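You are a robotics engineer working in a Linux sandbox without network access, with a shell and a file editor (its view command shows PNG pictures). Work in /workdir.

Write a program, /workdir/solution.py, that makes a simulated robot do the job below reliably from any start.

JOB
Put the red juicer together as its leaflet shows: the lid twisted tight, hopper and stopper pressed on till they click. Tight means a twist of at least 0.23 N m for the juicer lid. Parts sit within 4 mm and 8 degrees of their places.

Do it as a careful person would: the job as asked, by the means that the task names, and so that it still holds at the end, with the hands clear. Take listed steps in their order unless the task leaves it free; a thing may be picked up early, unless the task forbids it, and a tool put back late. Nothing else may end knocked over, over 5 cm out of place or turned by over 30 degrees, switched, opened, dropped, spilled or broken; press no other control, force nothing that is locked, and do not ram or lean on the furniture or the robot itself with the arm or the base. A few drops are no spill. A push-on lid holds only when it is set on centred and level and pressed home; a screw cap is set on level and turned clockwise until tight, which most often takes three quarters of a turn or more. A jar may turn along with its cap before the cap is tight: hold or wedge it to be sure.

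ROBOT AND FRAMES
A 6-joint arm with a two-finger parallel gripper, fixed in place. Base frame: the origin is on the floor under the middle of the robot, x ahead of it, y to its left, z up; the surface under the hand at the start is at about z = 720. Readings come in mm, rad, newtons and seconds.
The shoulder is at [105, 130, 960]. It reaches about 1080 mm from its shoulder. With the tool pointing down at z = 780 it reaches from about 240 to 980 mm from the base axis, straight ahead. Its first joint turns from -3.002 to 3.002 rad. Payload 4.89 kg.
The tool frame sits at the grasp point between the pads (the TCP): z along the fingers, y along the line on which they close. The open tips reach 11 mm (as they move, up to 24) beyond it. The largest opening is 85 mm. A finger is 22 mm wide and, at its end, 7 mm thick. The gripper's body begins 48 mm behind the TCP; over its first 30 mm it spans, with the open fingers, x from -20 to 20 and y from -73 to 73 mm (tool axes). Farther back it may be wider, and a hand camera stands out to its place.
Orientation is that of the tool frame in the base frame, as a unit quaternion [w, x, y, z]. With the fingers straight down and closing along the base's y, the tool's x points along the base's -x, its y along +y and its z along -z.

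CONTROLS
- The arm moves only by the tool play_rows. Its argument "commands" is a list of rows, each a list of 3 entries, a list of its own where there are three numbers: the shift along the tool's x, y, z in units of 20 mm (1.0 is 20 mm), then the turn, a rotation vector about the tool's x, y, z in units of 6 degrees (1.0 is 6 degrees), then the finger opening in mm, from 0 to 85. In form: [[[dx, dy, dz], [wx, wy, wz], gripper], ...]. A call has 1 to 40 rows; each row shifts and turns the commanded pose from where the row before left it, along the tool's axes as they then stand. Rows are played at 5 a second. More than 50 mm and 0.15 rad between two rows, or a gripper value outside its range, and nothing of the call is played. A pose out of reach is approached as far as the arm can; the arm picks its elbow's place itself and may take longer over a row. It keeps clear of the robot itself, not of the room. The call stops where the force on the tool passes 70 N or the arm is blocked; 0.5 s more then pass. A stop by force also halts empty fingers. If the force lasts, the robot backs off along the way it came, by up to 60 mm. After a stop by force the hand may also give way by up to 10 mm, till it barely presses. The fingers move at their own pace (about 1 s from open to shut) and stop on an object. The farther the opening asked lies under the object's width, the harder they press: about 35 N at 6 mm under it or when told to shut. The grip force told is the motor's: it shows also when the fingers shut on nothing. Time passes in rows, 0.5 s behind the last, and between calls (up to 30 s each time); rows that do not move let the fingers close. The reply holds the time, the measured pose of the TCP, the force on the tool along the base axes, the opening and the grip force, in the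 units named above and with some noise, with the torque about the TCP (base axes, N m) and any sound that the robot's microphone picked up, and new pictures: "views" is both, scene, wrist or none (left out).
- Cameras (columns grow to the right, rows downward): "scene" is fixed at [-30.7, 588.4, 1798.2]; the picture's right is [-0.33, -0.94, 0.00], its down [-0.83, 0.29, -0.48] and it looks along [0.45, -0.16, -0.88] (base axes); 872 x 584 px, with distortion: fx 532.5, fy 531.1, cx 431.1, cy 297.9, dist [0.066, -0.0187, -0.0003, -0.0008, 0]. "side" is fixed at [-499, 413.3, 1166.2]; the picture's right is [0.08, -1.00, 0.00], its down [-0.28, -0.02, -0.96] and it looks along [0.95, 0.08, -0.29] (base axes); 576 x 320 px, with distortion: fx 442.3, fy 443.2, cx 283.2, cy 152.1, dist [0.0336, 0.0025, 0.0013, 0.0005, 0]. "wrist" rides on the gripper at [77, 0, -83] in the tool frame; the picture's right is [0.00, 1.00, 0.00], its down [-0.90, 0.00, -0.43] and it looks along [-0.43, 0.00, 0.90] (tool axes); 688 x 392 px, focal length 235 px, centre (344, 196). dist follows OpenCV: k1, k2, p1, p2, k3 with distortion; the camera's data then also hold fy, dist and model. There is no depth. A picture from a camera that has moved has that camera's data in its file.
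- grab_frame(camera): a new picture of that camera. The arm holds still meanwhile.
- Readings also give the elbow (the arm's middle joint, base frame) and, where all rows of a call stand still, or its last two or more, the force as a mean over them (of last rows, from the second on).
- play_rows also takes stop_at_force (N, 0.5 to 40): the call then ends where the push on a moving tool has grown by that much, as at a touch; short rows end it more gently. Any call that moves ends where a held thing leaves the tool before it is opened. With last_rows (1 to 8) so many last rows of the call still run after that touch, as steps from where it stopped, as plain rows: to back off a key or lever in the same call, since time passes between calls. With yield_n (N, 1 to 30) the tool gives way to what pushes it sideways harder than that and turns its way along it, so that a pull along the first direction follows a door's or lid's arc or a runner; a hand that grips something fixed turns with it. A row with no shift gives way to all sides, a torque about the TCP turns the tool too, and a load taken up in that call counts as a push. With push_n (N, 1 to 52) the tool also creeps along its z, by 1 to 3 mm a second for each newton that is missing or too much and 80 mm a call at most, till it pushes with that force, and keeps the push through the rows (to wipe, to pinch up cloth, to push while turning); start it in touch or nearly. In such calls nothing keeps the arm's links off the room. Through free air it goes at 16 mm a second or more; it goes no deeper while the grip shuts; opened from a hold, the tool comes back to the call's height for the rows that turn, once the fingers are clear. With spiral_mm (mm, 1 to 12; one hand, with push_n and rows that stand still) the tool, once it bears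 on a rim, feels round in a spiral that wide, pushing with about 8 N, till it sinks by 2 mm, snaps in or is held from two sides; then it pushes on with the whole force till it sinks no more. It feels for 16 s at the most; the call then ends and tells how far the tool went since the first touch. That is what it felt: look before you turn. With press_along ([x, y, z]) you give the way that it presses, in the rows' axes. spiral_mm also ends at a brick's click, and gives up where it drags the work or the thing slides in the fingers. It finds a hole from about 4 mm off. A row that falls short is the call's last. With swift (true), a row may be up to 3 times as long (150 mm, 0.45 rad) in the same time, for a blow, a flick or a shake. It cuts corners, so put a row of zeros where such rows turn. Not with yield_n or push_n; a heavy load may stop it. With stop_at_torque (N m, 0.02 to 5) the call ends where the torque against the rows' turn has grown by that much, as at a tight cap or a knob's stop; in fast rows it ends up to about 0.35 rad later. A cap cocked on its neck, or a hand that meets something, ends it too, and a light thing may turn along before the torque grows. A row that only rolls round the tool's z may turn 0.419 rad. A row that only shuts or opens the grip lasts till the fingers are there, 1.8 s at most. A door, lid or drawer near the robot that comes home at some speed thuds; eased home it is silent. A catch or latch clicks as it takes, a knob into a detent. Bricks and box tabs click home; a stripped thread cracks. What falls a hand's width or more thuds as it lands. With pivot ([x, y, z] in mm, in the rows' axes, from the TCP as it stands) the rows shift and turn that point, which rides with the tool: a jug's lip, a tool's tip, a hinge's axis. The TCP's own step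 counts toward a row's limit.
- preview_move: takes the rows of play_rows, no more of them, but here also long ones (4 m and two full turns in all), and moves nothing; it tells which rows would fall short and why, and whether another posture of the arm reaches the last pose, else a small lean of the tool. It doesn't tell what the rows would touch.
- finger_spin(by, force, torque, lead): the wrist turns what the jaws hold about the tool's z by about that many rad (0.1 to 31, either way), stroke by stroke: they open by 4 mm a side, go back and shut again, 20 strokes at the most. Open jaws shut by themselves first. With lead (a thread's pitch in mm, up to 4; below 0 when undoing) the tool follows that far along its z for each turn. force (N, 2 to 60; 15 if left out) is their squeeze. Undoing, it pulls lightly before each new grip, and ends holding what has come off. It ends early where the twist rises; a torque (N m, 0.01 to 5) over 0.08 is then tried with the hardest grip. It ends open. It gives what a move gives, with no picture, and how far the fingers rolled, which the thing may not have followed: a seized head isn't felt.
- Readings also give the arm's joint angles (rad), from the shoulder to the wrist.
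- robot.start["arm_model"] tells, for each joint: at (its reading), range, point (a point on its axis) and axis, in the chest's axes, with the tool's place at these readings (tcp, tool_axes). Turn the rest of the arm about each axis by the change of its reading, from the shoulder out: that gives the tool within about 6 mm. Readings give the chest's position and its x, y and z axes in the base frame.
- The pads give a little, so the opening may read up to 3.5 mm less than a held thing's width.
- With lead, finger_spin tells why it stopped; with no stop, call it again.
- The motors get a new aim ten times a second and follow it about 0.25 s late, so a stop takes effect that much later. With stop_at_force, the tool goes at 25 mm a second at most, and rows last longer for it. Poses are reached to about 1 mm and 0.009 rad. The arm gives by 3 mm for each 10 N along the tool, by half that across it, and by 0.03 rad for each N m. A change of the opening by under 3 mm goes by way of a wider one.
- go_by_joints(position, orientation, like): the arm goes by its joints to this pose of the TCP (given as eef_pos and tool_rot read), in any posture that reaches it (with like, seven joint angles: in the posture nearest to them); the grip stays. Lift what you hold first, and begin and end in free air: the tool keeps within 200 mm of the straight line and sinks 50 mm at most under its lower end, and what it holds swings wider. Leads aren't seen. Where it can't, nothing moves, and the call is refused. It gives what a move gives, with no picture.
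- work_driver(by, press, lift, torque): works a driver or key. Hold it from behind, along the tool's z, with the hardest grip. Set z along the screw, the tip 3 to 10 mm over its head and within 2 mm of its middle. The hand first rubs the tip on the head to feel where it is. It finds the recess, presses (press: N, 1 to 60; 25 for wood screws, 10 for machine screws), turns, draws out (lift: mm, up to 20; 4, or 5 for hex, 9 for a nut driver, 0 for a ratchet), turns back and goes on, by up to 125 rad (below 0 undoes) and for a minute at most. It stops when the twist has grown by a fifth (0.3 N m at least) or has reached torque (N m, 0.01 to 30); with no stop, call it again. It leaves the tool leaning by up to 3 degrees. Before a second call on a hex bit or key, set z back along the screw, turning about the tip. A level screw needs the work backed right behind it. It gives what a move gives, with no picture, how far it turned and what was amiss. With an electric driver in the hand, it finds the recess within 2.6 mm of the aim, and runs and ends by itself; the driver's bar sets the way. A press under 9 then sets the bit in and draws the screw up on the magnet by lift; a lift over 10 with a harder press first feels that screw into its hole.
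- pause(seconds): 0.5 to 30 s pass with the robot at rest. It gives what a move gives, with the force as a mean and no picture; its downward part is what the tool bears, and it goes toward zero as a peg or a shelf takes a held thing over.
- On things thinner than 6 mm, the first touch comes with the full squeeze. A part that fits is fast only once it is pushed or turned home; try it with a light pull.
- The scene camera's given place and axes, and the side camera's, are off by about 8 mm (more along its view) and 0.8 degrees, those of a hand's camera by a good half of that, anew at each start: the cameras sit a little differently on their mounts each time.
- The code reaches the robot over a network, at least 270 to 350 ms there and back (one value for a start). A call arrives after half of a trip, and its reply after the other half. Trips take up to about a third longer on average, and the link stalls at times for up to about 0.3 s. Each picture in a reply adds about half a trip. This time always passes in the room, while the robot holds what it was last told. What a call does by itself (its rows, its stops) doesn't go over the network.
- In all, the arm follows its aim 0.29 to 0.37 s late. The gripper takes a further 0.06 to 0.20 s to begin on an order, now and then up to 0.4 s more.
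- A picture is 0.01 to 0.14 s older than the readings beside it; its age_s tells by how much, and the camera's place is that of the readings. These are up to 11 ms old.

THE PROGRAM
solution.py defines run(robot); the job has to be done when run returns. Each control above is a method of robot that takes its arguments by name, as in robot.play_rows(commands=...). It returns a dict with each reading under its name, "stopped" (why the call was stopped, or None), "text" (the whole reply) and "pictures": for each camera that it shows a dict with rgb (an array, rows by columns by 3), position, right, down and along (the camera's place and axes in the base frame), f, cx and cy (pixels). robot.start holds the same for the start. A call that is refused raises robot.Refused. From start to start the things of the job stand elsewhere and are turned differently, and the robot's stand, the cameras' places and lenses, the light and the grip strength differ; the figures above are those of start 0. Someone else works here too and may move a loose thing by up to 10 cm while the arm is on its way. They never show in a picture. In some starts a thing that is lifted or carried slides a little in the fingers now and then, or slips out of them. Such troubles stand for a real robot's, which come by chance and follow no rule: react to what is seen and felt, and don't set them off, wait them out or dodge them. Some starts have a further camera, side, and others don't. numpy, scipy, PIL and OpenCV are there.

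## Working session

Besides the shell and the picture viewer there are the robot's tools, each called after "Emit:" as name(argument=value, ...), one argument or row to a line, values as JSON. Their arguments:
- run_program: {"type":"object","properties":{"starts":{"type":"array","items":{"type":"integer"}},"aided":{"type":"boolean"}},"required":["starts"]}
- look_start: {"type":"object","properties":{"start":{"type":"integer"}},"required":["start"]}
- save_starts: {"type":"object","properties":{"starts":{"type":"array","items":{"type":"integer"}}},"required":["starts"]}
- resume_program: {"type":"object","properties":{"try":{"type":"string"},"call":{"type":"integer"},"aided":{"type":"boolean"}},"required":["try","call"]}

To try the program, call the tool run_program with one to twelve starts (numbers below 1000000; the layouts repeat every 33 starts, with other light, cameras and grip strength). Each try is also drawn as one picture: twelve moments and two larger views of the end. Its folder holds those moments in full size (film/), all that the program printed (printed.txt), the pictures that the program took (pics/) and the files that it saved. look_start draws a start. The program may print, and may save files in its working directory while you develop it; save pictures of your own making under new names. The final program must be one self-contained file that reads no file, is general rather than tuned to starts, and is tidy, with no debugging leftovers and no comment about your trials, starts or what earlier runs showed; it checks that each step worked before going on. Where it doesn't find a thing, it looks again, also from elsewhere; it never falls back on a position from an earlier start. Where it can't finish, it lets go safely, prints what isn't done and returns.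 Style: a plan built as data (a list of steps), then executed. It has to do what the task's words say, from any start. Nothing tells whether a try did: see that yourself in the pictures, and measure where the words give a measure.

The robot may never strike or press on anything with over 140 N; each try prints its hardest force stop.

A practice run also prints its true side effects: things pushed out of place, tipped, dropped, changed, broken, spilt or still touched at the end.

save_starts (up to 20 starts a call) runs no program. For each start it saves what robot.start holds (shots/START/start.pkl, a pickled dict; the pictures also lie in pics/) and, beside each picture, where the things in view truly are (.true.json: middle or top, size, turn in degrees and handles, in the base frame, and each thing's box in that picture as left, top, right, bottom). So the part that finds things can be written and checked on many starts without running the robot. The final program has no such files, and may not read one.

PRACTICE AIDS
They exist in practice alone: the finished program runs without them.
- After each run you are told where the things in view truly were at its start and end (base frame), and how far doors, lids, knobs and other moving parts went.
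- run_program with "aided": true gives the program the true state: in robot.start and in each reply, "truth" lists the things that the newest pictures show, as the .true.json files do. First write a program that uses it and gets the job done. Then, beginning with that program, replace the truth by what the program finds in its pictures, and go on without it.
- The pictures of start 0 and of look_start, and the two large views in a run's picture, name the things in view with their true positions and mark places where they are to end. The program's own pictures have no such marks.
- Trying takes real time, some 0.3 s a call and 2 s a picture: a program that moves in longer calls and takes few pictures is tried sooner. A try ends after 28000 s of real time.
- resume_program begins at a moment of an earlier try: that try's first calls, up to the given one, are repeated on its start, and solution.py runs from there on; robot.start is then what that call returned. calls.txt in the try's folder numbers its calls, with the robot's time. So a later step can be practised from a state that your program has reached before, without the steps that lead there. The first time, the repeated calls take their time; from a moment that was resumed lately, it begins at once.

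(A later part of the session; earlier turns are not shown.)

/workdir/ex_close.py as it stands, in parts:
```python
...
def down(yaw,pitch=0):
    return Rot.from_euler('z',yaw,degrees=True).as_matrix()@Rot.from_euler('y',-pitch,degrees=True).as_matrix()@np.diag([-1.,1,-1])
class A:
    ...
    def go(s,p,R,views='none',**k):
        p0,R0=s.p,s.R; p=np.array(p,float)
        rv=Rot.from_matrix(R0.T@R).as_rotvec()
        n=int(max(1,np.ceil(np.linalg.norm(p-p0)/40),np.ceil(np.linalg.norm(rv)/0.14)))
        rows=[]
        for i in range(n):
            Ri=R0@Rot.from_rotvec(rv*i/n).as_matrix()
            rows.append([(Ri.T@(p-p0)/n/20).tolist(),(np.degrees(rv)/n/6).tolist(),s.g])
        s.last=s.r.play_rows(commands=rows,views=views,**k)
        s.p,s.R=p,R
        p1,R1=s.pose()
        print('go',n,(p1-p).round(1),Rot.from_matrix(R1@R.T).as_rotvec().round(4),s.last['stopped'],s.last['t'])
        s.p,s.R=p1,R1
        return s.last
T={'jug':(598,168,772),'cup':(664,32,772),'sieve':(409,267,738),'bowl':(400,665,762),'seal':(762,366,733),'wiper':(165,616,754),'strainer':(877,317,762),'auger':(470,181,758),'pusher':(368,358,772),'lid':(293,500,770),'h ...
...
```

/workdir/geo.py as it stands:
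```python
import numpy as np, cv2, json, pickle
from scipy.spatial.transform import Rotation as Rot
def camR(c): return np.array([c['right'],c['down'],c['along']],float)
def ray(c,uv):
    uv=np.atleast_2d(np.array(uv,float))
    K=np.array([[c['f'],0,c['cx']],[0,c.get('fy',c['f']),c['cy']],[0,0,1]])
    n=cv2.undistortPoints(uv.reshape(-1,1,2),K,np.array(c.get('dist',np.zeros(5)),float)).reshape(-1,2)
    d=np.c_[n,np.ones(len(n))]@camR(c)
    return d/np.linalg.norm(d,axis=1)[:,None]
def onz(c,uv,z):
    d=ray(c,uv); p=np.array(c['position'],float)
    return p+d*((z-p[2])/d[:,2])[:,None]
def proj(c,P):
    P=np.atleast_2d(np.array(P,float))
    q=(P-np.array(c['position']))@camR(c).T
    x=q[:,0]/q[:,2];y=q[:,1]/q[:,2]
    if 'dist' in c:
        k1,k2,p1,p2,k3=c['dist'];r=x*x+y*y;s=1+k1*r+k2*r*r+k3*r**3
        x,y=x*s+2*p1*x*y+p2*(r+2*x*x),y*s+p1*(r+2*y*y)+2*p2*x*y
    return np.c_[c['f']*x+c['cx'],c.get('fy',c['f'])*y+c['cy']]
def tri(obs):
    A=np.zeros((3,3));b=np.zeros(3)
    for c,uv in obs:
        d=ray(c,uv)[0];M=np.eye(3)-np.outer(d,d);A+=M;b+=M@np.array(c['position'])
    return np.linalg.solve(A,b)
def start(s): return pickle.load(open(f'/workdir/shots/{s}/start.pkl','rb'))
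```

View /workdir/v/a.png

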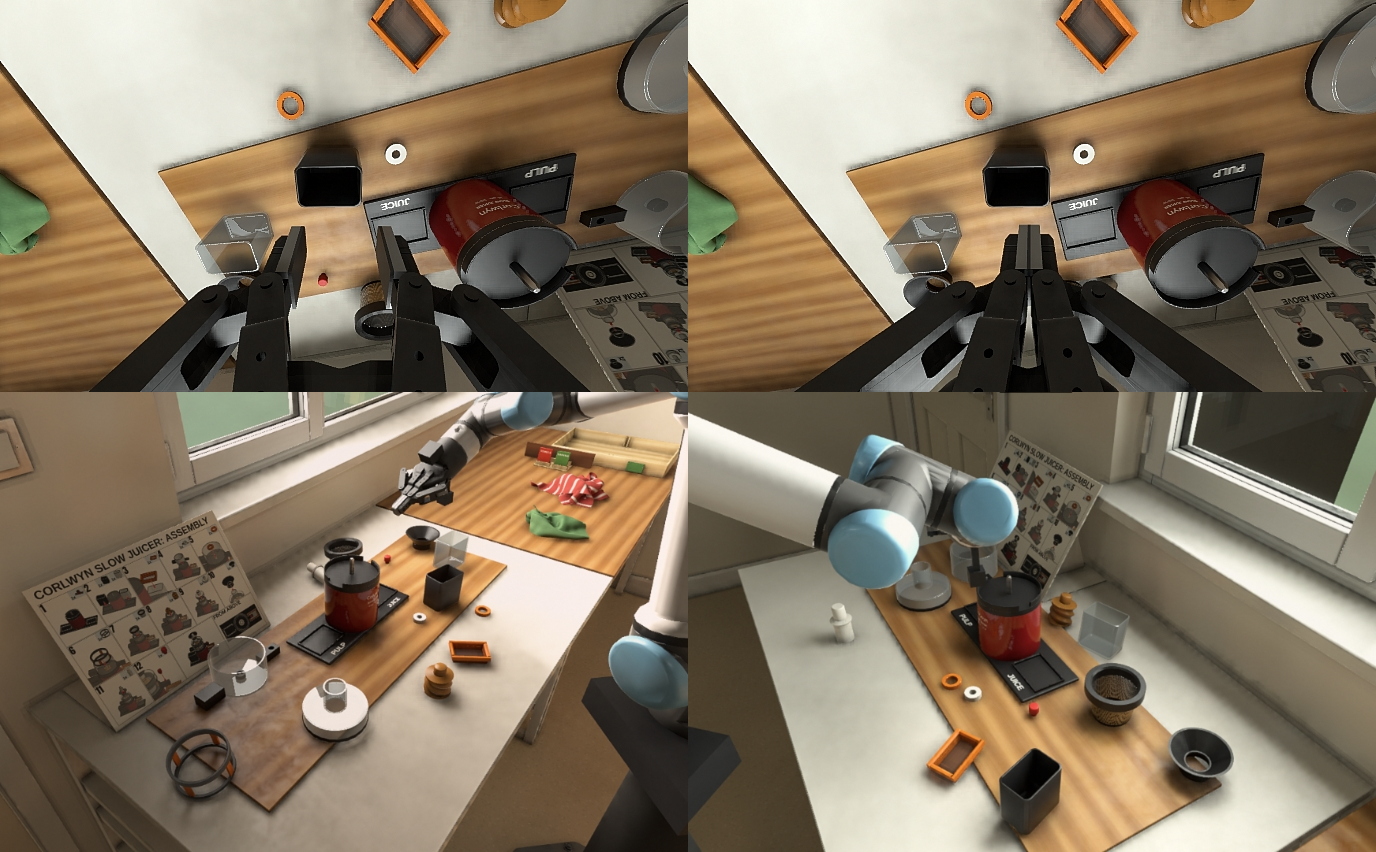

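```bash
cd /workdir; cat > ba.py <<'E'
import cv2,pickle,numpy as np,sys
from geo import *
from scipy.optimize import least_squares
def calib(cams,verbose=True,withf=False):
    sift=cv2.SIFT_create(1500,contrastThreshold=0.015)
    F=[]
    for c in cams:
        g=cv2.cvtColor(c['rgb'],cv2.COLOR_RGB2GRAY); m=np.full(g.shape,255,np.uint8); m[230:,:]=0; m[230:,265:405]=255; m[370:]=0
        g=cv2.resize(g,None,fx=1,fy=1)
        k,d=sift.detectAndCompute(g,m); F.append((np.array([x.pt for x in k])-0.25,d))
    bf=cv2.BFMatcher(); I=[];J=[];A=[];B=[]
    for i in range(len(cams)):
        for j in range(i+1,len(cams)):
            if np.linalg.norm(cams[i]['position']-cams[j]['position'])>350: continue
            for m,n in bf.knnMatch(F[i][1],F[j][1],k=2):
                if m.distance<.7*n.distance: I.append(i);J.append(j);A.append(F[i][0][m.queryIdx]);B.append(F[j][0][m.trainIdx])
    I,J,A,B=map(np.array,(I,J,A,B))
    Rs=np.array([camR(c) for c in cams]);Ps=np.array([c['position'] for c in cams])
    def res(x):
        dR=Rot.from_rotvec(x[3:6]/200).as_matrix(); R=dR@Rs; P=Ps+np.einsum('j,njk->nk',x[:3],Rs)
        f=235.2+(x[6] if withf else 0)
        def d(i,a):
            v=np.c_[(a-[344,196]-(x[7:9] if withf else -0.5))/f,np.ones(len(a))]; v/=np.linalg.norm(v,axis=1)[:,None]
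            return np.einsum('nj,njk->nk',v,R[i])
        a,b=d(I,A),d(J,B);t=P[J]-P[I];t/=np.linalg.norm(t,axis=1)[:,None]
        e=np.sum(np.cross(a,b)*t,1); n=np.sqrt(np.sum(np.cross(a,t)**2,1)+np.sum(np.cross(b,t)**2,1))
        return e/n*f
    x=np.zeros(9 if withf else 6)
    for s in (3,1,.4):
        x=least_squares(res,x,loss='cauchy',f_scale=s).x
    r=res(x)
    if verbose: print(len(r),x.round(2),np.mean(abs(r)<1),np.median(abs(r)),np.median(abs(res(x*0))))
    return x
if __name__=='__main__':
    o=pickle.load(open('runs/004_start0/close0.pkl','rb'))
    cams=[c for n,c,p,q in o]
    calib(cams);calib(cams,withf=True);calib(cams[::2]);calib(cams[1::2])
    for n,c,p,q in o[:40:6]:
        R=Rot.from_quat([*q[1:],q[0]]).as_matrix()
        print((R.T@(c['position']-p)).round(2),(camR(c)@R).round(4).tolist(),c['age_s'])
E
python3 ba.py
```

```text
9079 [ 8.47 -2.05  0.46  1.52 -0.51 -0.42] 0.278775195506113 20.24874765126051 20.181019684600074
9079 [  -2.14    6.03  213.58  -82.31    4.84   -0.3  -235.2   -14.2   -41.08] 1.0 2.4684880807972426e-07 20.09401475013584
2396 [ 9.32 -1.15  0.48  0.92 -0.06 -0.3 ] 0.32554257095158595 14.094187415744694 14.432530041877397
2322 [ 8.48 -2.63  1.11  1.73 -0.57 -0.38] 0.2450473729543497 20.095363723679455 20.19365187032123
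[ 79.15   0.46 -83.72] [[-0.001, 1.0001, -0.0011], [-0.9021, -0.0013, -0.4315], [-0.4315, 0.0006, 0.9021]] 0.035
[ 77.29  -1.29 -84.35] [[0.0011, 0.9999, 0.0], [-0.9025, 0.001, -0.4305], [-0.4306, 0.0005, 0.9025]] 0.032
[ 77.84   0.93 -84.25] [[0.0001, 1.0, -0.0017], [-0.9033, -0.0006, -0.429], [-0.4291, 0.0015, 0.9033]] 0.043
[ 77.23  -0.66 -84.83] [[-0.0058, 1.0, -0.0004], [-0.9032, -0.0054, -0.4292], [-0.4292, -0.0023, 0.9031]] 0.031
[ 77.64   0.52 -84.37] [[-0.0011, 1.0, 0.0006], [-0.9026, -0.0007, -0.4304], [-0.4304, -0.001, 0.9027]] 0.042
[ 77.38  -1.25 -84.56] [[-0.0003, 1.0, -0.001], [-0.9031, -0.0006, -0.4297], [-0.4295, 0.0008, 0.903]] 0.03
[ 78.13   1.1  -83.74] [[-0.0011, 0.9999, -0.0007], [-0.9018, -0.0013, -0.4323], [-0.4323, 0.0001, 0.9018]] 0.022/workdir/ba.py:23: RuntimeWarning: divide by zero encountered in divide
  v=np.c_[(a-[344,196]-(x[7:9] if withf else -0.5))/f,np.ones(len(a))]; v/=np.linalg.norm(v,axis=1)[:,None]
/workdir/ba.py:23: RuntimeWarning: invalid value encountered in divide
  v=np.c_[(a-[344,196]-(x[7:9] if withf else -0.5))/f,np.ones(len(a))]; v/=np.linalg.norm(v,axis=1)[:,None]
```

```bash
cd /workdir; python3 - <<'E'
from geo import *
import glob
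for s in range(6):
    d=start(s);c=d['pictures']['wrist'];q=d['tool_rot'];R=Rot.from_quat([*q[1:],q[0]]).as_matrix()
    print((R.T@(c['position']-d['eef_pos'])).round(2),(camR(c)@R).round(4).tolist())
for f in sorted(glob.glob('runs/005_start2/pics/03*wrist.json'))[:2]: print(open(f).read())
o=pickle.load(open('runs/004_start0/close0.pkl','rb'))
ims=np.array([c['rgb'] for n,c,p,q in o]).astype(np.float32)
cv2.imwrite('v/a.png',np.vstack([np.median(ims,0)[...,::-1],ims.std(0)*3]))
E
```

```text
[ 77.8   0.1 -84.5] [[-0.0001, 1.0, 0.0008], [-0.9028, 0.0003, -0.4301], [-0.4301, -0.0008, 0.9028]]
[ 76.4   0.4 -81.8] [[-0.0006, 1.0, -0.0018], [-0.9022, -0.0013, -0.4312], [-0.4312, 0.0014, 0.9022]]
[ 75.93   0.   -84.15] [[-0.0001, 1.0, -0.0005], [-0.9027, -0.0003, -0.4303], [-0.4303, 0.0004, 0.9027]]
[ 78.2   0.3 -84.7] [[0.0004, 1.0, -0.0007], [-0.9031, 0.0, -0.4294], [-0.4294, 0.0008, 0.9031]]
[ 77.7  -1.  -84.6] [[0.0014, 1.0, 0.0005], [-0.9028, 0.0014, -0.4302], [-0.4302, 0.0002, 0.9028]]
[ 78.2   0.2 -84.2] [[0.0014, 1.0, 0.0], [-0.9028, 0.0013, -0.43], [-0.43, 0.0006, 0.9028]]
{"position": [433.0, 260.7, 1084.8], "right": [-0.4986, 0.8668, -0.0087], "down": [0.7782, 0.452, 0.436], "along": [0.3818, 0.2107, -0.8999], "f": 235.2, "cx": 344.0, "cy": 196.0, "age_s": 0.098}
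{"position": [433.0, 260.7, 1084.8], "right": [-0.4986, 0.8668, -0.0087], "down": [0.7782, 0.452, 0.436], "along": [0.3818, 0.2107, -0.8999], "f": 235.2, "cx": 344.0, "cy": 196.0, "age_s": 0.088}[ WARN:0@1.157] global loadsave.cpp:1063 imwrite_ Unsupported depth image for selected encoder is fallbacked to CV_8U.
```

View /workdir/v/a.png

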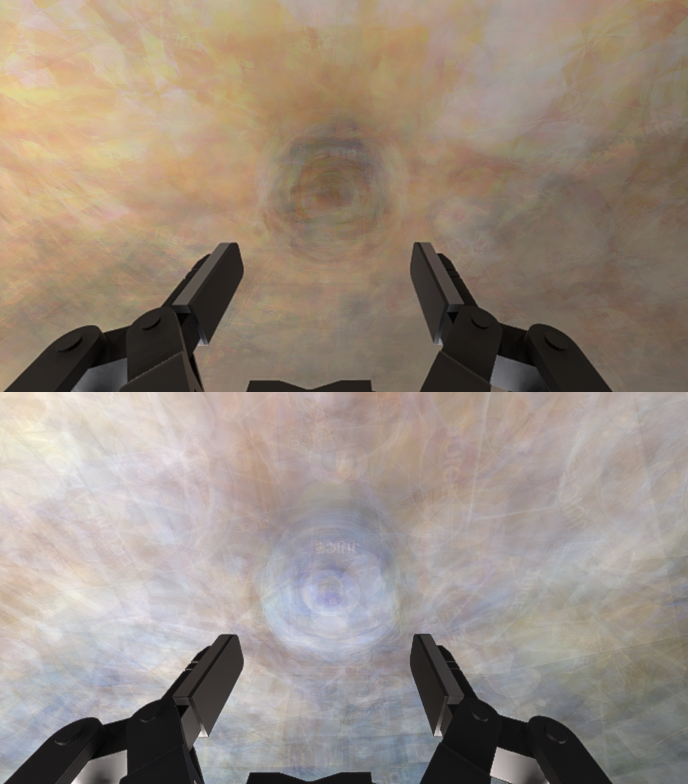

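```bash
cd /workdir; cat > ba.py <<'E'
import cv2,pickle,numpy as np,sys
from geo import *
from scipy.optimize import least_squares
def matches(cams):
    sift=cv2.SIFT_create(1500,contrastThreshold=0.03,enable_precise_upscale=True)
    F=[]
    for c in cams:
        g=cv2.cvtColor(c['rgb'],cv2.COLOR_RGB2GRAY); m=np.full(g.shape,255,np.uint8); m[230:,:]=0; m[230:,265:395]=255; m[370:]=0
        k,d=sift.detectAndCompute(g,m); F.append((np.array([x.pt for x in k]),d))
    bf=cv2.BFMatcher(); I=[];J=[];A=[];B=[]
    for i in range(len(cams)):
        for j in range(i+1,len(cams)):
            if np.linalg.norm(cams[i]['position']-cams[j]['position'])>350 or len(F[i][0])<3 or len(F[j][0])<3: continue
            for m,n in bf.knnMatch(F[i][1],F[j][1],k=2):
                if m.distance<.7*n.distance and m.distance<220: I.append(i);J.append(j);A.append(F[i][0][m.queryIdx]);B.append(F[j][0][m.trainIdx])
    return list(map(np.array,(I,J,A,B)))
def calib(cams,M,withf=False,free=False):
    I,J,A,B=M
    Rs=np.array([camR(c) for c in cams]);Ps=np.array([c['position'] for c in cams])
    def res(x):
        dR=Rot.from_rotvec(x[3:6]/200).as_matrix(); R=dR@Rs; P=Ps+np.einsum('j,njk->nk',x[:3],Rs)
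        if free: P=P+x[6:].reshape(-1,3)
        f=235.2+(x[6] if withf else 0)
        def d(i,a):
            v=np.c_[(a-[344,196]-(x[7:9] if withf else -0.5))/f,np.ones(len(a))]; v/=np.linalg.norm(v,axis=1)[:,None]
            return np.einsum('nj,njk->nk',v,R[i])
        a,b=d(I,A),d(J,B);t=P[J]-P[I];t/=np.linalg.norm(t,axis=1)[:,None]
        e=np.sum(np.cross(a,b)*t,1); n=np.sqrt(np.sum(np.cross(a,t)**2,1)+np.sum(np.cross(b,t)**2,1))
        return np.r_[e/n*235,x[6:]*.3 if free else []]
    x=np.zeros(9 if withf else 6+3*len(cams)*free)
    k=abs(res(x))[:len(I)]<12; I,J,A,B=I[k],J[k],A[k],B[k]
    for s in (2,.5):
        x=least_squares(res,x,loss='cauchy',f_scale=s,max_nfev=25).x
        k=abs(res(x))[:len(I)]<s*3; I,J,A,B=I[k],J[k],A[k],B[k]
    r=res(x)
    print(len(r),x[:9].round(2),np.mean(abs(r)<.5).round(3),np.median(abs(r)).round(3))
    return x
if __name__=='__main__':
    o=pickle.load(open('runs/004_start0/close0.pkl','rb'))
    cams=[c for n,c,p,q in o]; M=matches(cams)
    calib(cams,M);calib(cams,M,withf=True)
    c2=[];D=[]
    for n,c,p,q in o:
        R=camR(c).T@np.array([[0,1,0],[-.9028,0,-.4301],[-.4301,0,.9028]])
        c2.append(dict(c,position=p+R@[77.7,0,-84.3])); D.append(c2[-1]['position']-c['position'])
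    calib(c2,M);calib(c2,M,withf=True)
    x=calib(cams,M,free=True)[6:].reshape(-1,3);D=np.array(D)
    print(x.std(0),D.mean(0),D.std(0),[np.corrcoef(x[:,i],D[:,i])[0,1] for i in range(3)])
E
time python3 ba.py
```

```text
1824 [ 8.48 -1.79  0.54  1.3  -0.47 -0.42] 0.829 0.148
1825 [ 8.42 -1.76  0.54  1.41 -0.44 -0.42 -0.04 -0.59 -0.32] 0.827 0.151
1830 [ 8.22 -2.01  1.87  1.66 -0.61 -0.42] 0.819 0.177
1830 [ 8.29 -1.88  1.94  1.88 -0.65 -0.42 -0.15 -0.36 -0.08] 0.818 0.174
2038 [ 8.03  0.4  -1.15  0.09 -0.57 -0.95 -0.81 -0.56 -0.05] 0.842 0.14
[2.31454757 3.61344056 2.89245788] [ 0.76117342 -0.3424532  -0.2434309 ] [0.53810011 0.62939183 0.27694088] [np.float64(0.14408684728549762), np.float64(-0.23899368491653683), np.float64(-0.1897630579382366)]
real	0m12.525s
user	0m21.049s
sys	0m0.420s
```

```bash
cd /workdir; cat > prof.py <<'E'
import cv2,pickle,numpy as np,sys
from geo import *
from scipy.optimize import minimize
from scipy.ndimage import map_coordinates, maximum_filter
def fix(c,x):
    c=dict(c);R=camR(c);c['position']=c['position']+np.array(x[:3])@R
    R=Rot.from_rotvec(np.array(x[3:6])/200).as_matrix()@R
    c['right'],c['down'],c['along']=R;c['cx']=343.5;c['cy']=195.5
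    im=np.sqrt(c['rgb'].astype(np.float32)+4)*16
    im=cv2.resize(im,None,fx=2,fy=2,interpolation=cv2.INTER_CUBIC)
    gx=cv2.Sobel(im,cv2.CV_32F,1,0)/4;gy=cv2.Sobel(im,cv2.CV_32F,0,1)/4
    xx,yy,xy=(gx*gx).mean(2),(gy*gy).mean(2),(gx*gy).mean(2)
    m=np.sqrt(xx+yy)+1e-6
    w=m/(m+10)/m**2
    c['F']=np.dstack([(xx-yy)*w,2*xy*w]);return c
def ring(r,z,a=0,b=0,n=72):
    t=(np.arange(n)+.5)*2*np.pi/n
    if a==0: return np.c_[r*np.cos(t),r*np.sin(t),np.full(n,z)],np.c_[-np.sin(t),np.cos(t),0*t]
    s=np.linspace(-1,1,n//4);o=np.ones_like(s)
    P=np.r_[np.c_[a*s,(b+r)*o],np.c_[a*s,-(b+r)*o],np.c_[(a+r)*o,b*s],np.c_[-(a+r)*o,b*s]]
    T=np.r_[np.tile([1.,0,0],(2*len(s),1)),np.tile([0,1.,0],(2*len(s),1))]
    return np.c_[P,np.full(len(P),z)],T
def sup(cams,P,T):
    s=0
    for c in cams:
        u=proj(c,P);t=proj(c,P+T*.5)-u;t/=np.linalg.norm(t,axis=1)[:,None]+1e-9
        co=[u[:,1]*2+.5,u[:,0]*2+.5]
        s=s-(map_coordinates(c['F'][...,0],co,order=1)*(t[:,0]**2-t[:,1]**2)+map_coordinates(c['F'][...,1],co,order=1)*2*t[:,0]*t[:,1])
    return s/len(cams)
def rzmap(cams,c0,R,rs,zs,a=0,b=0):
    M=np.zeros((len(zs),len(rs)))
    for i,z in enumerate(zs):
        PT=[ring(r,z,a,b) for r in rs];P=np.vstack([p for p,t in PT]);T=np.vstack([t for p,t in PT])
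        M[i]=sup(cams,P@R.T+c0,T@R.T).reshape(len(rs),-1).mean(1)
    return M
def peaks(M,rs,zs,k=10):
    p=np.argwhere((M==maximum_filter(M,(7,5)))&(M>.1));p=sorted(p,key=lambda q:-M[q[0],q[1]])[:k]
    return [(rs[j],zs[i],M[i,j]) for i,j in p]
def study(name,cams,c0,yaw,rmax,zmin,zmax,a=0,b=0,tilt=(0,0),free=False):
    x=np.array([0,0,*tilt,0.]);c0=np.array(c0,float)
    def pose(x): return c0+[x[0],x[1],0],Rot.from_rotvec([x[2]/57.3,x[3]/57.3,0]).as_matrix()@Rot.from_euler('z',yaw+x[4],degrees=True).as_matrix()
    rs=np.arange(1,rmax,.33);zs=np.arange(zmin,zmax,.5)
    for it in range(3):
        M=rzmap(cams,*pose(x),rs,zs,a,b);pk=peaks(M,rs,zs)
        if it==2:break
        PT=[ring(r,z,a,b) for r,z,s in pk[:4]];P=np.vstack([p for p,t in PT]);T=np.vstack([t for p,t in PT])
        m=np.array([1,1,free,free,a>0])
        def f(d):
            c,R=pose(x+d*m);return -sup(cams,P@R.T+c,T@R.T).mean()
        x=x+m*minimize(f,np.zeros(5),method='Nelder-Mead',options=dict(initial_simplex=np.r_[np.zeros((1,5)),np.eye(5)*.7],maxfev=250)).x
    print(name,(c0[:2]+x[:2]).round(1),x[2:].round(1),' '.join(f'({r:.1f},{z:.1f}):{s:.2f}' for r,z,s in pk))
    im=cv2.resize(np.clip(M[::-1]*400,0,255).astype(np.uint8),(int(len(rs)*.33*4),int(len(zs)*.5*4)));im=cv2.applyColorMap(im,cv2.COLORMAP_INFERNO)
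    cv2.putText(im,name,(2,12),0,.45,(255,255,255));return im
if __name__=='__main__':
    o=pickle.load(open('runs/004_start0/close0.pkl','rb'))
    X=[8.45,-1.8,.54,1.33,-.46,-.42]
    D={}
    for n,c,p,q in o: D.setdefault(n,[]).append(fix(c,X))
    ims=[study('base',D['base'],(571.5,401.5,728),0,72,110,180),
    study('lid',D['lid'],(293,500,728),0,70,-3,92),
    study('bowl',D['bowl'],(400.5,664.5,728),0,66,-3,75),
    study('wiper',D['wiper'],(165,616,728),0,60,-3,60),
    study('pusher',D['pusher'],(368,358,728),0,28,-3,92),
    study('seal',D['seal'],(762,366,728),0,24,-3,15),
    study('stopper',D['stopper'],(780,69,728),0,14,-3,28),
    study('cup',D['cup'],(664,32,728),-67,14,-3,95,32,19),
    study('jug',D['jug'],(598,168,728),120,14,-3,95,32,19)]
    cv2.imwrite('v/a.png',np.hstack([np.pad(i,((400-len(i),0),(0,6),(0,0))) for i in ims]))
E
time python3 prof.py
```

```text
base [571.  401.8] [0. 0. 0.] (3.6,176.0):0.66 (61.4,149.5):0.52 (62.1,147.0):0.52 (64.0,146.5):0.49 (60.7,136.0):0.42 (66.0,131.0):0.40 (64.7,135.5):0.38 (64.0,138.0):0.38 (63.7,123.0):0.34 (70.0,121.5):0.29
lid [292.6 499.9] [0. 0. 0.] (63.7,35.5):0.58 (18.8,36.0):0.46 (60.7,38.5):0.40 (22.8,86.5):0.39 (67.3,25.0):0.38 (19.2,86.5):0.35 (61.1,-1.5):0.27 (65.7,20.0):0.26 (20.5,89.0):0.25 (18.5,91.0):0.25
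bowl [399.4 666. ] [0. 0. 0.] (9.3,8.5):0.54 (11.2,12.0):0.46 (11.2,6.5):0.45 (9.3,15.5):0.44 (57.1,67.5):0.34 (56.4,71.0):0.33 (58.8,64.5):0.33 (56.1,4.0):0.32 (60.1,67.5):0.32 (61.7,66.0):0.29
wiper [163.9 616. ] [0. 0. 0.] (48.5,43.0):0.55 (53.5,54.0):0.51 (50.2,55.0):0.51 (48.2,9.0):0.47 (48.2,52.5):0.45 (52.2,39.0):0.42 (51.2,-2.0):0.40 (54.5,50.5):0.39 (47.9,3.0):0.35 (53.8,44.5):0.35
pusher [367.4 358.5] [0. 0. 0.] (11.2,89.5):0.60 (22.5,55.5):0.55 (12.9,87.5):0.41 (18.2,4.0):0.27 (13.2,63.0):0.21 (13.2,60.5):0.20 (11.6,57.0):0.19 (20.8,71.0):0.18 (20.5,76.5):0.16 (18.8,17.5):0.15
seal [761.3 365.9] [0. 0. 0.] (11.6,10.0):0.64 (18.8,11.0):0.61 (18.5,1.0):0.47 (9.9,6.0):0.46 (12.9,0.5):0.41 (16.2,3.5):0.37 (15.9,-3.0):0.35 (14.5,3.5):0.34 (20.5,-2.5):0.34 (11.2,-3.0):0.31
stopper [779.2  69. ] [0. 0. 0.] (8.6,23.5):0.53 (8.9,9.5):0.39 (4.3,0.5):0.21 (2.3,-1.5):0.14 (2.3,2.5):0.11 (4.0,12.0):0.11 (1.0,17.0):0.10
cup [663.6  32.3] [0.  0.  0.6] (7.6,89.0):0.71 (9.3,89.0):0.62 (5.3,83.0):0.31 (3.6,92.5):0.31 (11.6,77.5):0.26 (9.9,77.5):0.24 (10.9,71.0):0.24 (10.2,75.0):0.24 (10.6,73.0):0.24 (11.9,66.5):0.21
jug [597.7 168.2] [0.  0.  0.3] (8.3,87.5):0.44 (7.3,88.5):0.43 (5.0,2.5):0.33 (6.3,91.5):0.32 (7.3,-1.0):0.31 (6.3,9.5):0.28 (6.6,3.5):0.28 (10.9,76.0):0.19 (12.6,73.0):0.19 (1.7,94.5):0.18
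real	0m36.819s
user	0m36.461s
sys	0m0.568s
```

View /workdir/v/a.png

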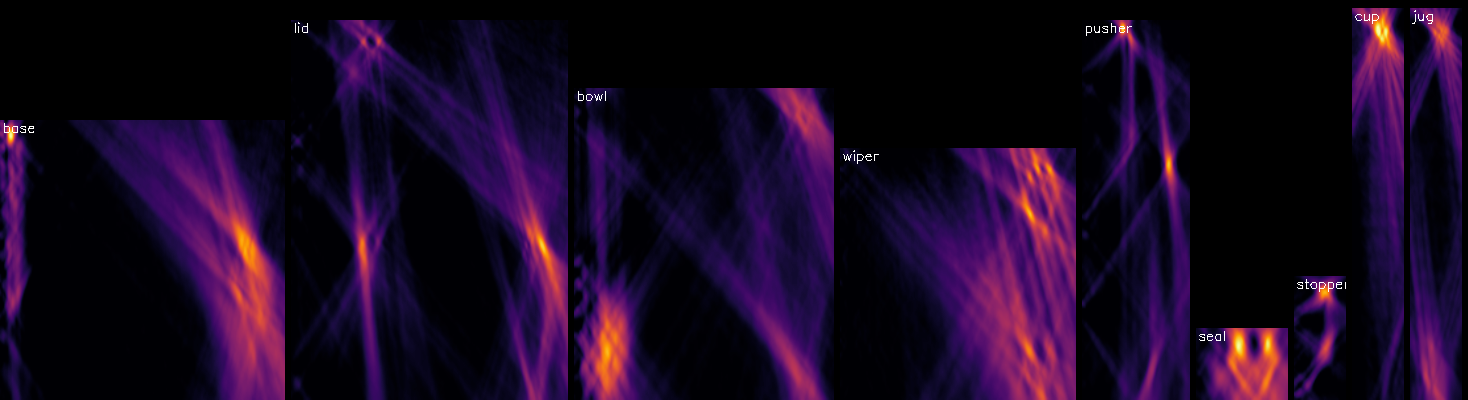

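```bash
cd /workdir; python3 - <<'E'
s=open('ex_close.py').read()
s=s[:s.index("T={")]+'''
T={'auger':(352,318,754),'pusher':(492,195,764),'sieve':(600,221,739),'hopper':(831,127,750),'strainer':(870,311,765),'seal':(665,527,733),'base':(536,508,870),'trayp':(455,589,735),'trayj':(617,427,735),'stopper':(292,480,739),'lid':(223,580,770),'bowl':(364,771,762)}
V={'auger':[(45,58,190),(-10,55,190),(100,55,190),(45,0,150)],'pusher':[(45,55,190),(90,50,190)],'sieve':[(10,30,200),(90,30,200),(130,0,170),(40,0,170),(40,-25,160)],
'hopper':[(45,50,190),(100,45,190),(10,0,170),(10,-15,170),(90,0,170)],'strainer':[(20,35,220),(20,0,190),(100,0,190),(20,-12,190),(-30,20,200)],'seal':[(60,0,150)],
'base':[(45,60,220),(-45,40,220),(135,40,220),(45,-25,180),(45,10,180)],'trayp':[(-45,10,230),(20,20,230),(45,0,230)],'trayj':[(135,10,230),(70,20,230),(45,0,230)],'stopper':[(45,55,170)],'lid':[(80,55,220),(45,30,200)],'bowl':[(45,25,220),(110,25,220),(-20,25,220),(45,-25,220)]}
def run(robot):
    a=A(robot); out=[]
    for n,c in T.items():
        c=np.array(c,float)
        for y,pt,d in V[n]:
            R=down(y,pt); al=R@np.array([-.43,0,.903])
            p=c-al*d-R@np.array([77,0,-83.])
            a.go([*a.p[:2],max(a.p[2],960)],a.R,stop_at_force=None) if False else a.go([*a.p[:2],max(a.p[2]+1,960)],a.R)
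            a.go([*p[:2],max(p[2]+1,960)],R)
            r=a.go(p,R,views='wrist')
            c0=r['pictures']['wrist']; Rt=camR(c0).T@np.array([[0,1,0],[-.9028,0,-.4301],[-.4301,0,.9028]])
            print('M',(Rt.T@(c0['position']-r['eef_pos'])).round(1))
            r=robot.play_rows(commands=[[[0,0,0],[0,0,0],85]],views='wrist')
            c1=r['pictures']['wrist']
            print('M',(Rt.T@(c1['position']-r['eef_pos'])).round(1),(c1['position']-c0['position']).round(1))
            out.append((n,c1,r['eef_pos'],r['tool_rot'],c0))
    pickle.dump(out,open('close.pkl','wb'))
def camR(c): return np.array([c['right'],c['down'],c['along']],float)
'''
s=s.replace("a.go([*a.p[:2],max(a.p[2],960)],a.R,stop_at_force=None) if False else ","").replace("print('go',n","if s.last['stopped']: print('go',n")
open('solution.py','w').write(s)
E
```

```text
(no output)
```

Emit:
run_program(
  starts=[24],
)

```text
start 24: the program ran to its end; ended at 298 s after 160 calls; force stops 1, the hardest at 70 N; side effects: none; picture: runs/006_start24/film.png
truly, at the start (base frame, mm): juice jug middle [710.0, 255.0, 772.0], turned -46.0 degrees; pulp cup middle [635.0, 136.0, 772.0], turned 59.0 degrees; froth sieve middle [600.0, 221.0, 739.0], turned -141.0 degrees; juicer bowl middle [364.0, 771.0, 762.0], turned -45.0 degrees; hub seal middle [665.0, 527.0, 733.0], turned -161.0 degrees; wiper frame middle [92.0, 797.0, 752.0], turned -120.0 degrees; strainer cone middle [870.0, 311.0, 765.0], turned -23.0 degrees; juicer auger middle [352.0, 318.0, 754.0], turned -31.0 degrees; food pusher middle [492.0, 195.0, 764.0], turned -126.0 degrees; juicer lid middle [223.0, 580.0, 770.0], turned -52.0 degrees; feed hopper middle [831.0, 127.0, 750.0],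 turned 116.0 degrees; drip stopper middle [292.0, 480.0, 739.0], turned 100.0 degrees
truly, at the end (base frame, mm): juice jug middle [710.0, 255.0, 772.0], turned -46.0 degrees; pulp cup middle [636.0, 135.0, 772.0], turned 59.0 degrees; froth sieve middle [600.0, 221.0, 739.0], turned -141.0 degrees; juicer bowl middle [364.0, 771.0, 762.0], turned -45.0 degrees; hub seal middle [665.0, 527.0, 733.0], turned -161.0 degrees; wiper frame middle [92.0, 797.0, 752.0], turned -120.0 degrees; strainer cone middle [870.0, 311.0, 765.0], turned -23.0 degrees; juicer auger middle [352.0, 318.0, 754.0], turned -31.0 degrees; food pusher middle [492.0, 195.0, 764.0], turned -126.0 degrees; juicer lid middle [223.0, 580.0, 770.0], turned -52.0 degrees; feed hopper middle [831.0, 127.0, 750.0], turned 116.0 degrees; drip stopper middle [292.0, 480.0, 739.0], turned 100.0 degrees; juicer leaflet middle [486.0, 896.0, 853.0], turned -45.0 degrees; juicer base middle [536.0, 508.0, 815.0], turned -45.0 degrees; oak board middle [504.0, 490.0, 724.0], turned -45.0 degrees
-0.1 -0.1  0.2]
M [ 75.1   0.8 -82.9]
M [ 75.1   0.8 -82.9] [0. 0. 0.]
M [ 75.7   0.2 -84.6]
M [ 75.7   0.2 -84.5] [-0.1  0.1  0. ]
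M [ 75.2   0.2 -82.7]
M [ 75.2   0.2 -82.7] [0. 0. 0.]
M [ 75.2  -0.7 -83.1]
M [ 75.1  -0.5 -83.4] [-0.2 -0.2  0.4]
M [ 75.7   0.8 -83.8]
M [ 75.    1.2 -83.7] [0.4 0.6 0.9]
M [ 75.5  -0.5 -84.1]
M [ 75.5  -0.2 -83.6] [-0.7  0.5 -1.2]
M [ 76.5  -1.  -84.5]
M [ 76.4  -0.9 -84.6] [ 0.  -0.1  0.1]
M [ 75.8   0.3 -84.6]
M [ 75.8   0.4 -84.5] [-0.2  0.2 -0.7]
M [ 76.6   0.4 -84.7]
M [ 76.8   0.1 -84.6] [ 0.  -0.4  0. ]
M [ 75.2   0.5 -82.8]
M [ 75.2   0.5 -82.9] [-0.1  0.   0. ]
M [ 75.4  -0.7 -83.3]
M [ 74.9  -0.5 -83.3] [-0.2  0.3  0.4]
M [ 76.1   0.7 -84.5]
M [ 76.2   0.6 -84.5] [-0.3  0.   0.1]
M [ 76.9   0.9 -84.4]
M [ 76.9   0.9 -84.2] [-0.2  0.  -0.1]
M [ 75.8  -0.8 -84.4]
M [ 75.9  -0.8 -84.4] [ 0.2  0.1 -0.1]
M [ 75.4   0.7 -83.5]
M [ 75.5   0.8 -83.6] [0. 0. 0.]
M [ 76.3   0.6 -84.5]
M [ 76.3   0.5 -84.5] [ 0.1 -0.2  0.3]
M [ 75.9  -0.6 -84.6]
M [ 75.9  -0.5 -84.7] [-0.1  0.   0.1]
M [ 76.3  -0.  -84.6]
M [ 76.3   0.2 -84.6] [-0.2  0.1 -0.1]
M [ 76.3   1.1 -84.3]
M [ 76.4   1.  -84.3] [-0.4  0.   0.5]
M [ 75.9   0.1 -84.3]
M [ 76.    0.1 -84.2] [ 0.  -0.1  0.1]
M [ 75.    0.5 -82.6]
M [ 75.    0.5 -82.6] [0. 0. 0.]
M [ 76.1   1.1 -84.5]
M [ 76.1   1.1 -84.6] [-0.1  0.   0.2]
M [ 75.9  -1.2 -84. ]
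M [ 75.9  -1.1 -84.1] [ 0.1 -0.1  0.1]
M [ 76.4   0.5 -84.7]
M [ 76.5   0.4 -84.5] [ 0.  -0.1  0.1]
M [ 75.7   0.1 -84.1]
M [ 75.6   0.1 -84.2] [-0.1 -0.2  0. ]
M [ 77.    1.1 -85. ]
M [ 77.    1.1 -84.8] [ 0.1 -0.1 -0.1]
M [ 75.7   0.6 -84. ]
M [ 75.7   0.6 -83.9] [0.  0.  0.1]
M [ 76.    0.1 -84.5]
M [ 76.   -0.1 -84.7] [-0.5  0.3 -0.5]
M [ 76.6  -1.  -84.4]
M [ 76.5  -0.9 -84.4] [-0.2  0.2 -0.1]
M [ 75.6  -0.5 -84. ]
M [ 75.6  -0.3 -84. ] [-0.3  0.   0. ]
go 3 [-0.7  1.  19.4] [0.0069 0.0094 0.0005] stopped in row 3: the force on the tool passed its limit at 70 N (the readings are from after the stop); the commanded pose is now the measured one 244.1
M [ 76.2   0.8 -84.6]
M [ 76.2   0.8 -84.5] [-0.1  0.1  0.1]
M [ 75.3   0.  -83. ]
M [ 75.2   0.1 -82.9] [-0.3  0.1 -0.2]
M [ 75.1  -0.6 -83. ]
M [ 75.1  -0.5 -83.2] [-0.1  0.1 -0.1]
M [ 75.3   0.4 -83.9]
M [ 75.3   0.4 -83.9] [ 0.2 -0.2  0.1]
M [ 75.1   0.2 -83.9]
M [ 75.2   0.1 -84. ] [-0.3 -0.1  0. ]
M [ 75.8  -0.7 -84.1]
M [ 75.8  -0.6 -84.2] [ 0.  -0.1  0.1]
M [ 75.9   1.1 -84.2]
M [ 75.8   1.  -84.2] [0.2 0.  0.1]
M [ 76.2   0.6 -84.6]
M [ 75.9   0.6 -84.7] [-0.3 -0.1 -0.4]
```

```bash
ls /workdir/runs
```

```text
003_start0
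004_start0
005_start2
005_start3
006_start24
```

```bash
cd /workdir; python3 - <<'E'
from geo import *
import ba
N=np.array([[0,1,0],[-.9028,0,-.4301],[-.4301,0,.9028]])
o=pickle.load(open('runs/006_start24/close.pkl','rb'))
A=[];B=[];E=[]
for n,c,p,q,c0 in o:
    R=camR(c).T@N; A.append(np.c_[R,np.eye(3)]);B.append(c['position']-p)
    E.append(Rot.from_matrix(R@Rot.from_quat([*q[1:],q[0]]).as_matrix().T).as_rotvec())
A=np.vstack(A);B=np.concatenate(B);x=np.linalg.lstsq(A,B,rcond=None)[0];print(x.round(2),(A@x-B).std(),np.mean(E,0),np.std(E,0))
cams=[e[1] for e in o];M=ba.matches(cams);ba.calib(cams,M)
from collections import defaultdict
D=defaultdict(list)
for e in o: D[e[0]].append(e[1])
def t(n,i,h): return cv2.resize(D[n][i]['rgb'][196-h:196+h,344-h:344+h,::-1],(400,400),interpolation=cv2.INTER_CUBIC)[::-1,::-1]
cv2.imwrite('v/a.png',np.vstack([np.hstack([t('auger',0,55),t('auger',1,55),t('pusher',0,70),t('sieve',0,70)]),np.hstack([t('hopper',0,75),t('strainer',0,80),t('base',0,110),t('lid',0,90)]),np.hstack([t('bowl',0,130),t('trayp',0,100),t('trayj',2,100),t('stopper',0,50)])]))
E
```

```text
[ 7.698e+01  4.000e-02 -8.285e+01  6.300e-01  9.200e-01  1.600e+00] 0.1680803608618139 [-0.0014145   0.00027673  0.0005916 ] [0.00092624 0.00065115 0.00085961]
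1207 [ 0.63  5.63  6.77 -1.24 -0.65 -0.36] 0.877 0.131
```

View /workdir/v/a.png

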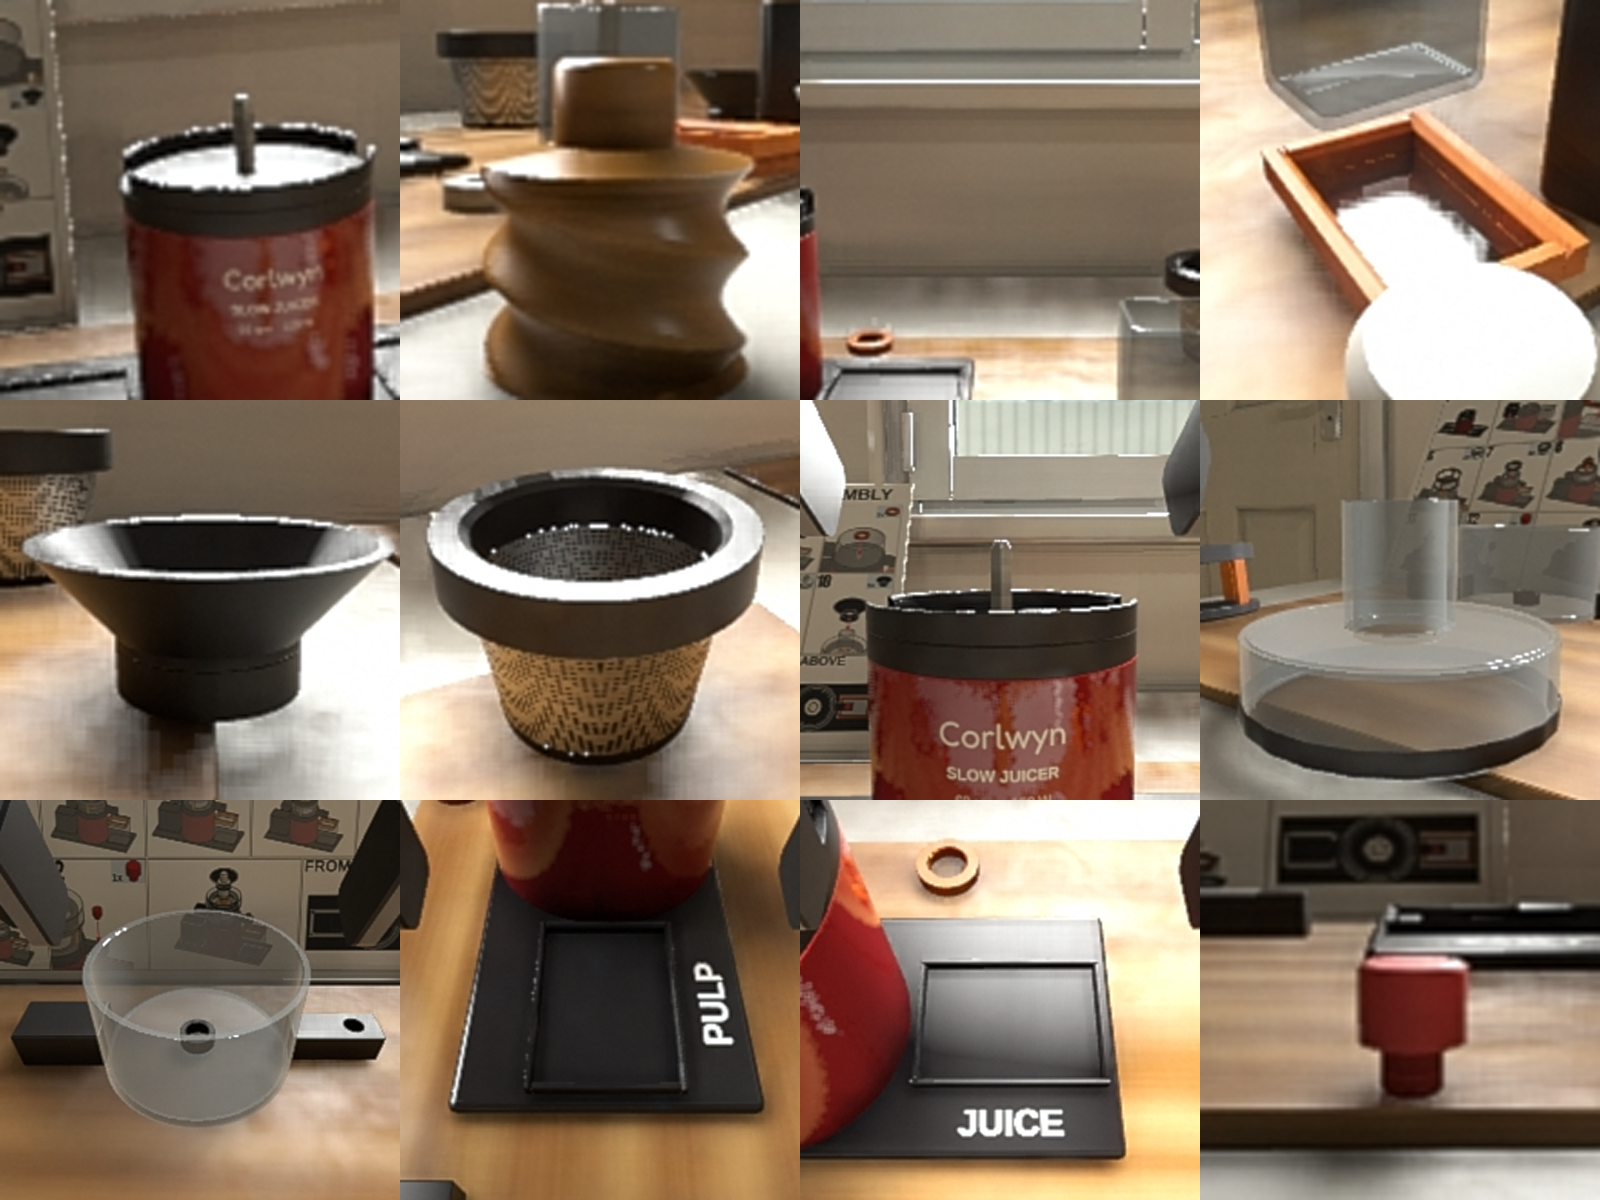

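```bash
cd /workdir; cat > m2.py <<'E'
from prof import *
import ba
N=np.array([[0,1,0],[-.9028,0,-.4301],[-.4301,0,.9028]])
o=pickle.load(open('runs/006_start24/close.pkl','rb'))
def alt(mode):
    out=[]
    for n,c,p,q,c0 in o:
        R=camR(c).T@N if mode==0 else Rot.from_quat([*q[1:],q[0]]).as_matrix()
        c=dict(c,position=p+R@[77,0,-83]);c['right'],c['down'],c['along']=N@R.T;out.append(c)
    return out
cams=alt(0);M=ba.matches(cams);X0=ba.calib(cams,M);cams=alt(1);X=ba.calib(cams,M)
D={}
for e,c in zip(o,cams): D.setdefault(e[0],[]).append(fix(c,X))
pickle.dump(D,open('d24.pkl','wb'))
study('hopper',D['hopper'],(831,127,728),0,56,-3,50)
study('strainer',D['strainer'],(870,311,728),0,58,-3,80)
study('sieve',D['sieve'],(600,221,728),-141,19,-3,26,27,14)
study('auger',D['auger'][1:],(352,318,720),0,32,-3,72)
study('base',D['base'],(536,508,728),0,70,110,180)
study('bowl',D['bowl'],(364,771,728),0,66,-3,75)
u=np.array([.7071,-.7071,0])
study('tp',D['trayp'],np.array([536,508,728])-115*u,-45,25,0,20,33,20)
study('tj',D['trayj'],np.array([536,508,728])+115*u,-45,25,0,20,33,20)
def grid(c,O,ex,ey,xr,yr,s):
    xs=np.arange(xr[0],xr[1],1/s);ys=np.arange(yr[1],yr[0],-1/s);X,Y=np.meshgrid(xs,ys)
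    uv=proj(c,O+X.reshape(-1,1)*ex+Y.reshape(-1,1)*ey).reshape(*X.shape,2).astype(np.float32)
    im=cv2.remap(c['rgb'][...,::-1],uv[...,0],uv[...,1],cv2.INTER_CUBIC);im=(255*(im/255)**.7).astype(np.uint8)
    ov=im.copy()
    for x in range(-200,200,10):
        cv2.line(ov,(int((x-xr[0])*s),0),(int((x-xr[0])*s),2000),(255,255,0) if x%50 else (0,255,0))
        cv2.line(ov,(0,int((yr[1]-x)*s)),(2000,int((yr[1]-x)*s)),(255,255,0) if x%50 else (0,255,0))
    return cv2.addWeighted(im,.7,ov,.3,0)
def side(c,O,r,z,s=4):
    O=np.array(O,float);d=O-c['position'];ex=np.array([d[1],-d[0],0]);ex/=np.linalg.norm(ex)
    return grid(c,O,ex,np.array([0,0,1.]),(-r,r),z,s)
A=[side(D['auger'][1],(352,318,720),35,(-10,90),5),side(D['hopper'][0],(831,127,728),55,(-10,90),5),side(D['lid'][0],(223,580,728),70,(-10,90),5),side(D['stopper'][0],(292,480,728),20,(-10,90),5)]
B=[side(D['base'][0],(536,508,728),70,(85,185),5),side(D['strainer'][0],(870,311,728),60,(-10,90),5),side(D['pusher'][1],(492,195,720),50,(-10,90),5)]
cv2.imwrite('v/a.png',np.vstack([np.hstack(A)[:,:1800],np.hstack(B)[:,:1800]]))
v=np.array([.7071,.7071,0]);z=np.array([0,0,1.])
O=np.array([364,771,728.])
cv2.imwrite('v/b.png',np.vstack([np.hstack([grid(D['bowl'][0],O-v*10,u,z,(50,125),(-10,60),5),grid(D['bowl'][0],O-v*16,u,z,(-125,-50),(-10,60),5),grid(D['bowl'][3],O+z*17,u,v,(50,125),(-35,35),5),grid(D['bowl'][3],O+z*27,u,v,(-125,-50),(-35,35),5)]),
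 np.hstack([grid(D['trayj'][2],np.array([536,508,736.]),u,v,(50,200),(-75,75),4),grid(D['base'][3],np.array([536,508,728+146.]),u,v,(-75,150),(-75,75),4)])]))
E
python3 m2.py
```

```text
1206 [ 0.51  5.69  6.67 -1.18 -0.73 -0.35] 0.881 0.145
1203 [ 0.4   5.52  6.48 -1.05 -0.85 -0.15] 0.876 0.183
hopper [830.9 126.5] [0. 0. 0.] (50.8,44.0):0.68 (46.9,44.0):0.66 (19.2,18.5):0.37 (21.5,19.5):0.34 (19.5,11.5):0.30 (19.2,14.5):0.30 (52.2,37.5):0.22 (26.1,-0.5):0.22 (15.5,31.0):0.20 (1.0,49.0):0.20
strainer [869.7 311.2] [0. 0. 0.] (44.2,75.0):0.67 (53.5,75.0):0.65 (41.3,72.0):0.50 (33.7,-2.0):0.34 (35.7,0.0):0.31 (33.3,5.0):0.30 (31.7,1.5):0.30 (32.0,7.0):0.29 (53.8,57.0):0.29 (43.6,69.0):0.27
sieve [599.9 220.7] [ 0.   0.  -0.3] (7.6,19.0):0.62 (15.2,21.5):0.52 (10.2,22.0):0.46 (6.0,12.0):0.42 (7.6,2.5):0.42 (5.6,14.5):0.41 (7.9,-3.0):0.40 (11.9,15.0):0.39 (9.3,8.5):0.38 (16.5,14.0):0.37
auger [352.1 317.6] [0. 0. 0.] (11.6,67.5):0.55 (29.1,47.0):0.43 (7.9,68.5):0.37 (1.0,67.0):0.28 (2.7,67.0):0.27 (3.3,48.5):0.26 (25.8,52.0):0.22 (1.7,48.5):0.21 (1.0,43.0):0.21 (29.1,2.5):0.20
base [535.7 507.5] [0. 0. 0.] (63.0,146.5):0.54 (2.7,175.0):0.41 (62.4,134.0):0.33 (60.4,135.0):0.32 (64.4,134.5):0.29 (64.0,123.5):0.28 (4.0,177.0):0.26 (4.0,139.5):0.23 (51.2,146.5):0.22 (55.5,138.0):0.22
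bowl [361.1 773. ] [0. 0. 0.] (10.2,16.5):0.52 (57.1,68.0):0.50 (9.6,5.0):0.43 (7.9,19.0):0.38 (58.1,4.0):0.37 (3.6,10.0):0.33 (7.3,1.5):0.31 (53.5,71.5):0.27 (4.0,19.0):0.27 (12.2,9.0):0.27
tp [454.7 589.5] [0.  0.  0.2] (11.9,8.5):0.72 (12.2,13.0):0.72 (10.9,10.5):0.71 (13.9,11.5):0.60 (15.2,5.0):0.54 (16.2,9.0):0.47 (21.1,0.0):0.47 (19.5,4.5):0.46 (18.5,2.0):0.45 (19.2,9.5):0.43
tj [617.4 426.7] [0.  0.  0.3] (11.6,9.0):0.68 (11.9,13.5):0.67 (10.2,11.0):0.66 (10.6,15.0):0.64 (19.2,2.5):0.52 (15.9,5.5):0.47 (19.8,6.0):0.47 (21.1,0.0):0.45 (12.9,2.5):0.45 (17.5,8.5):0.42
```

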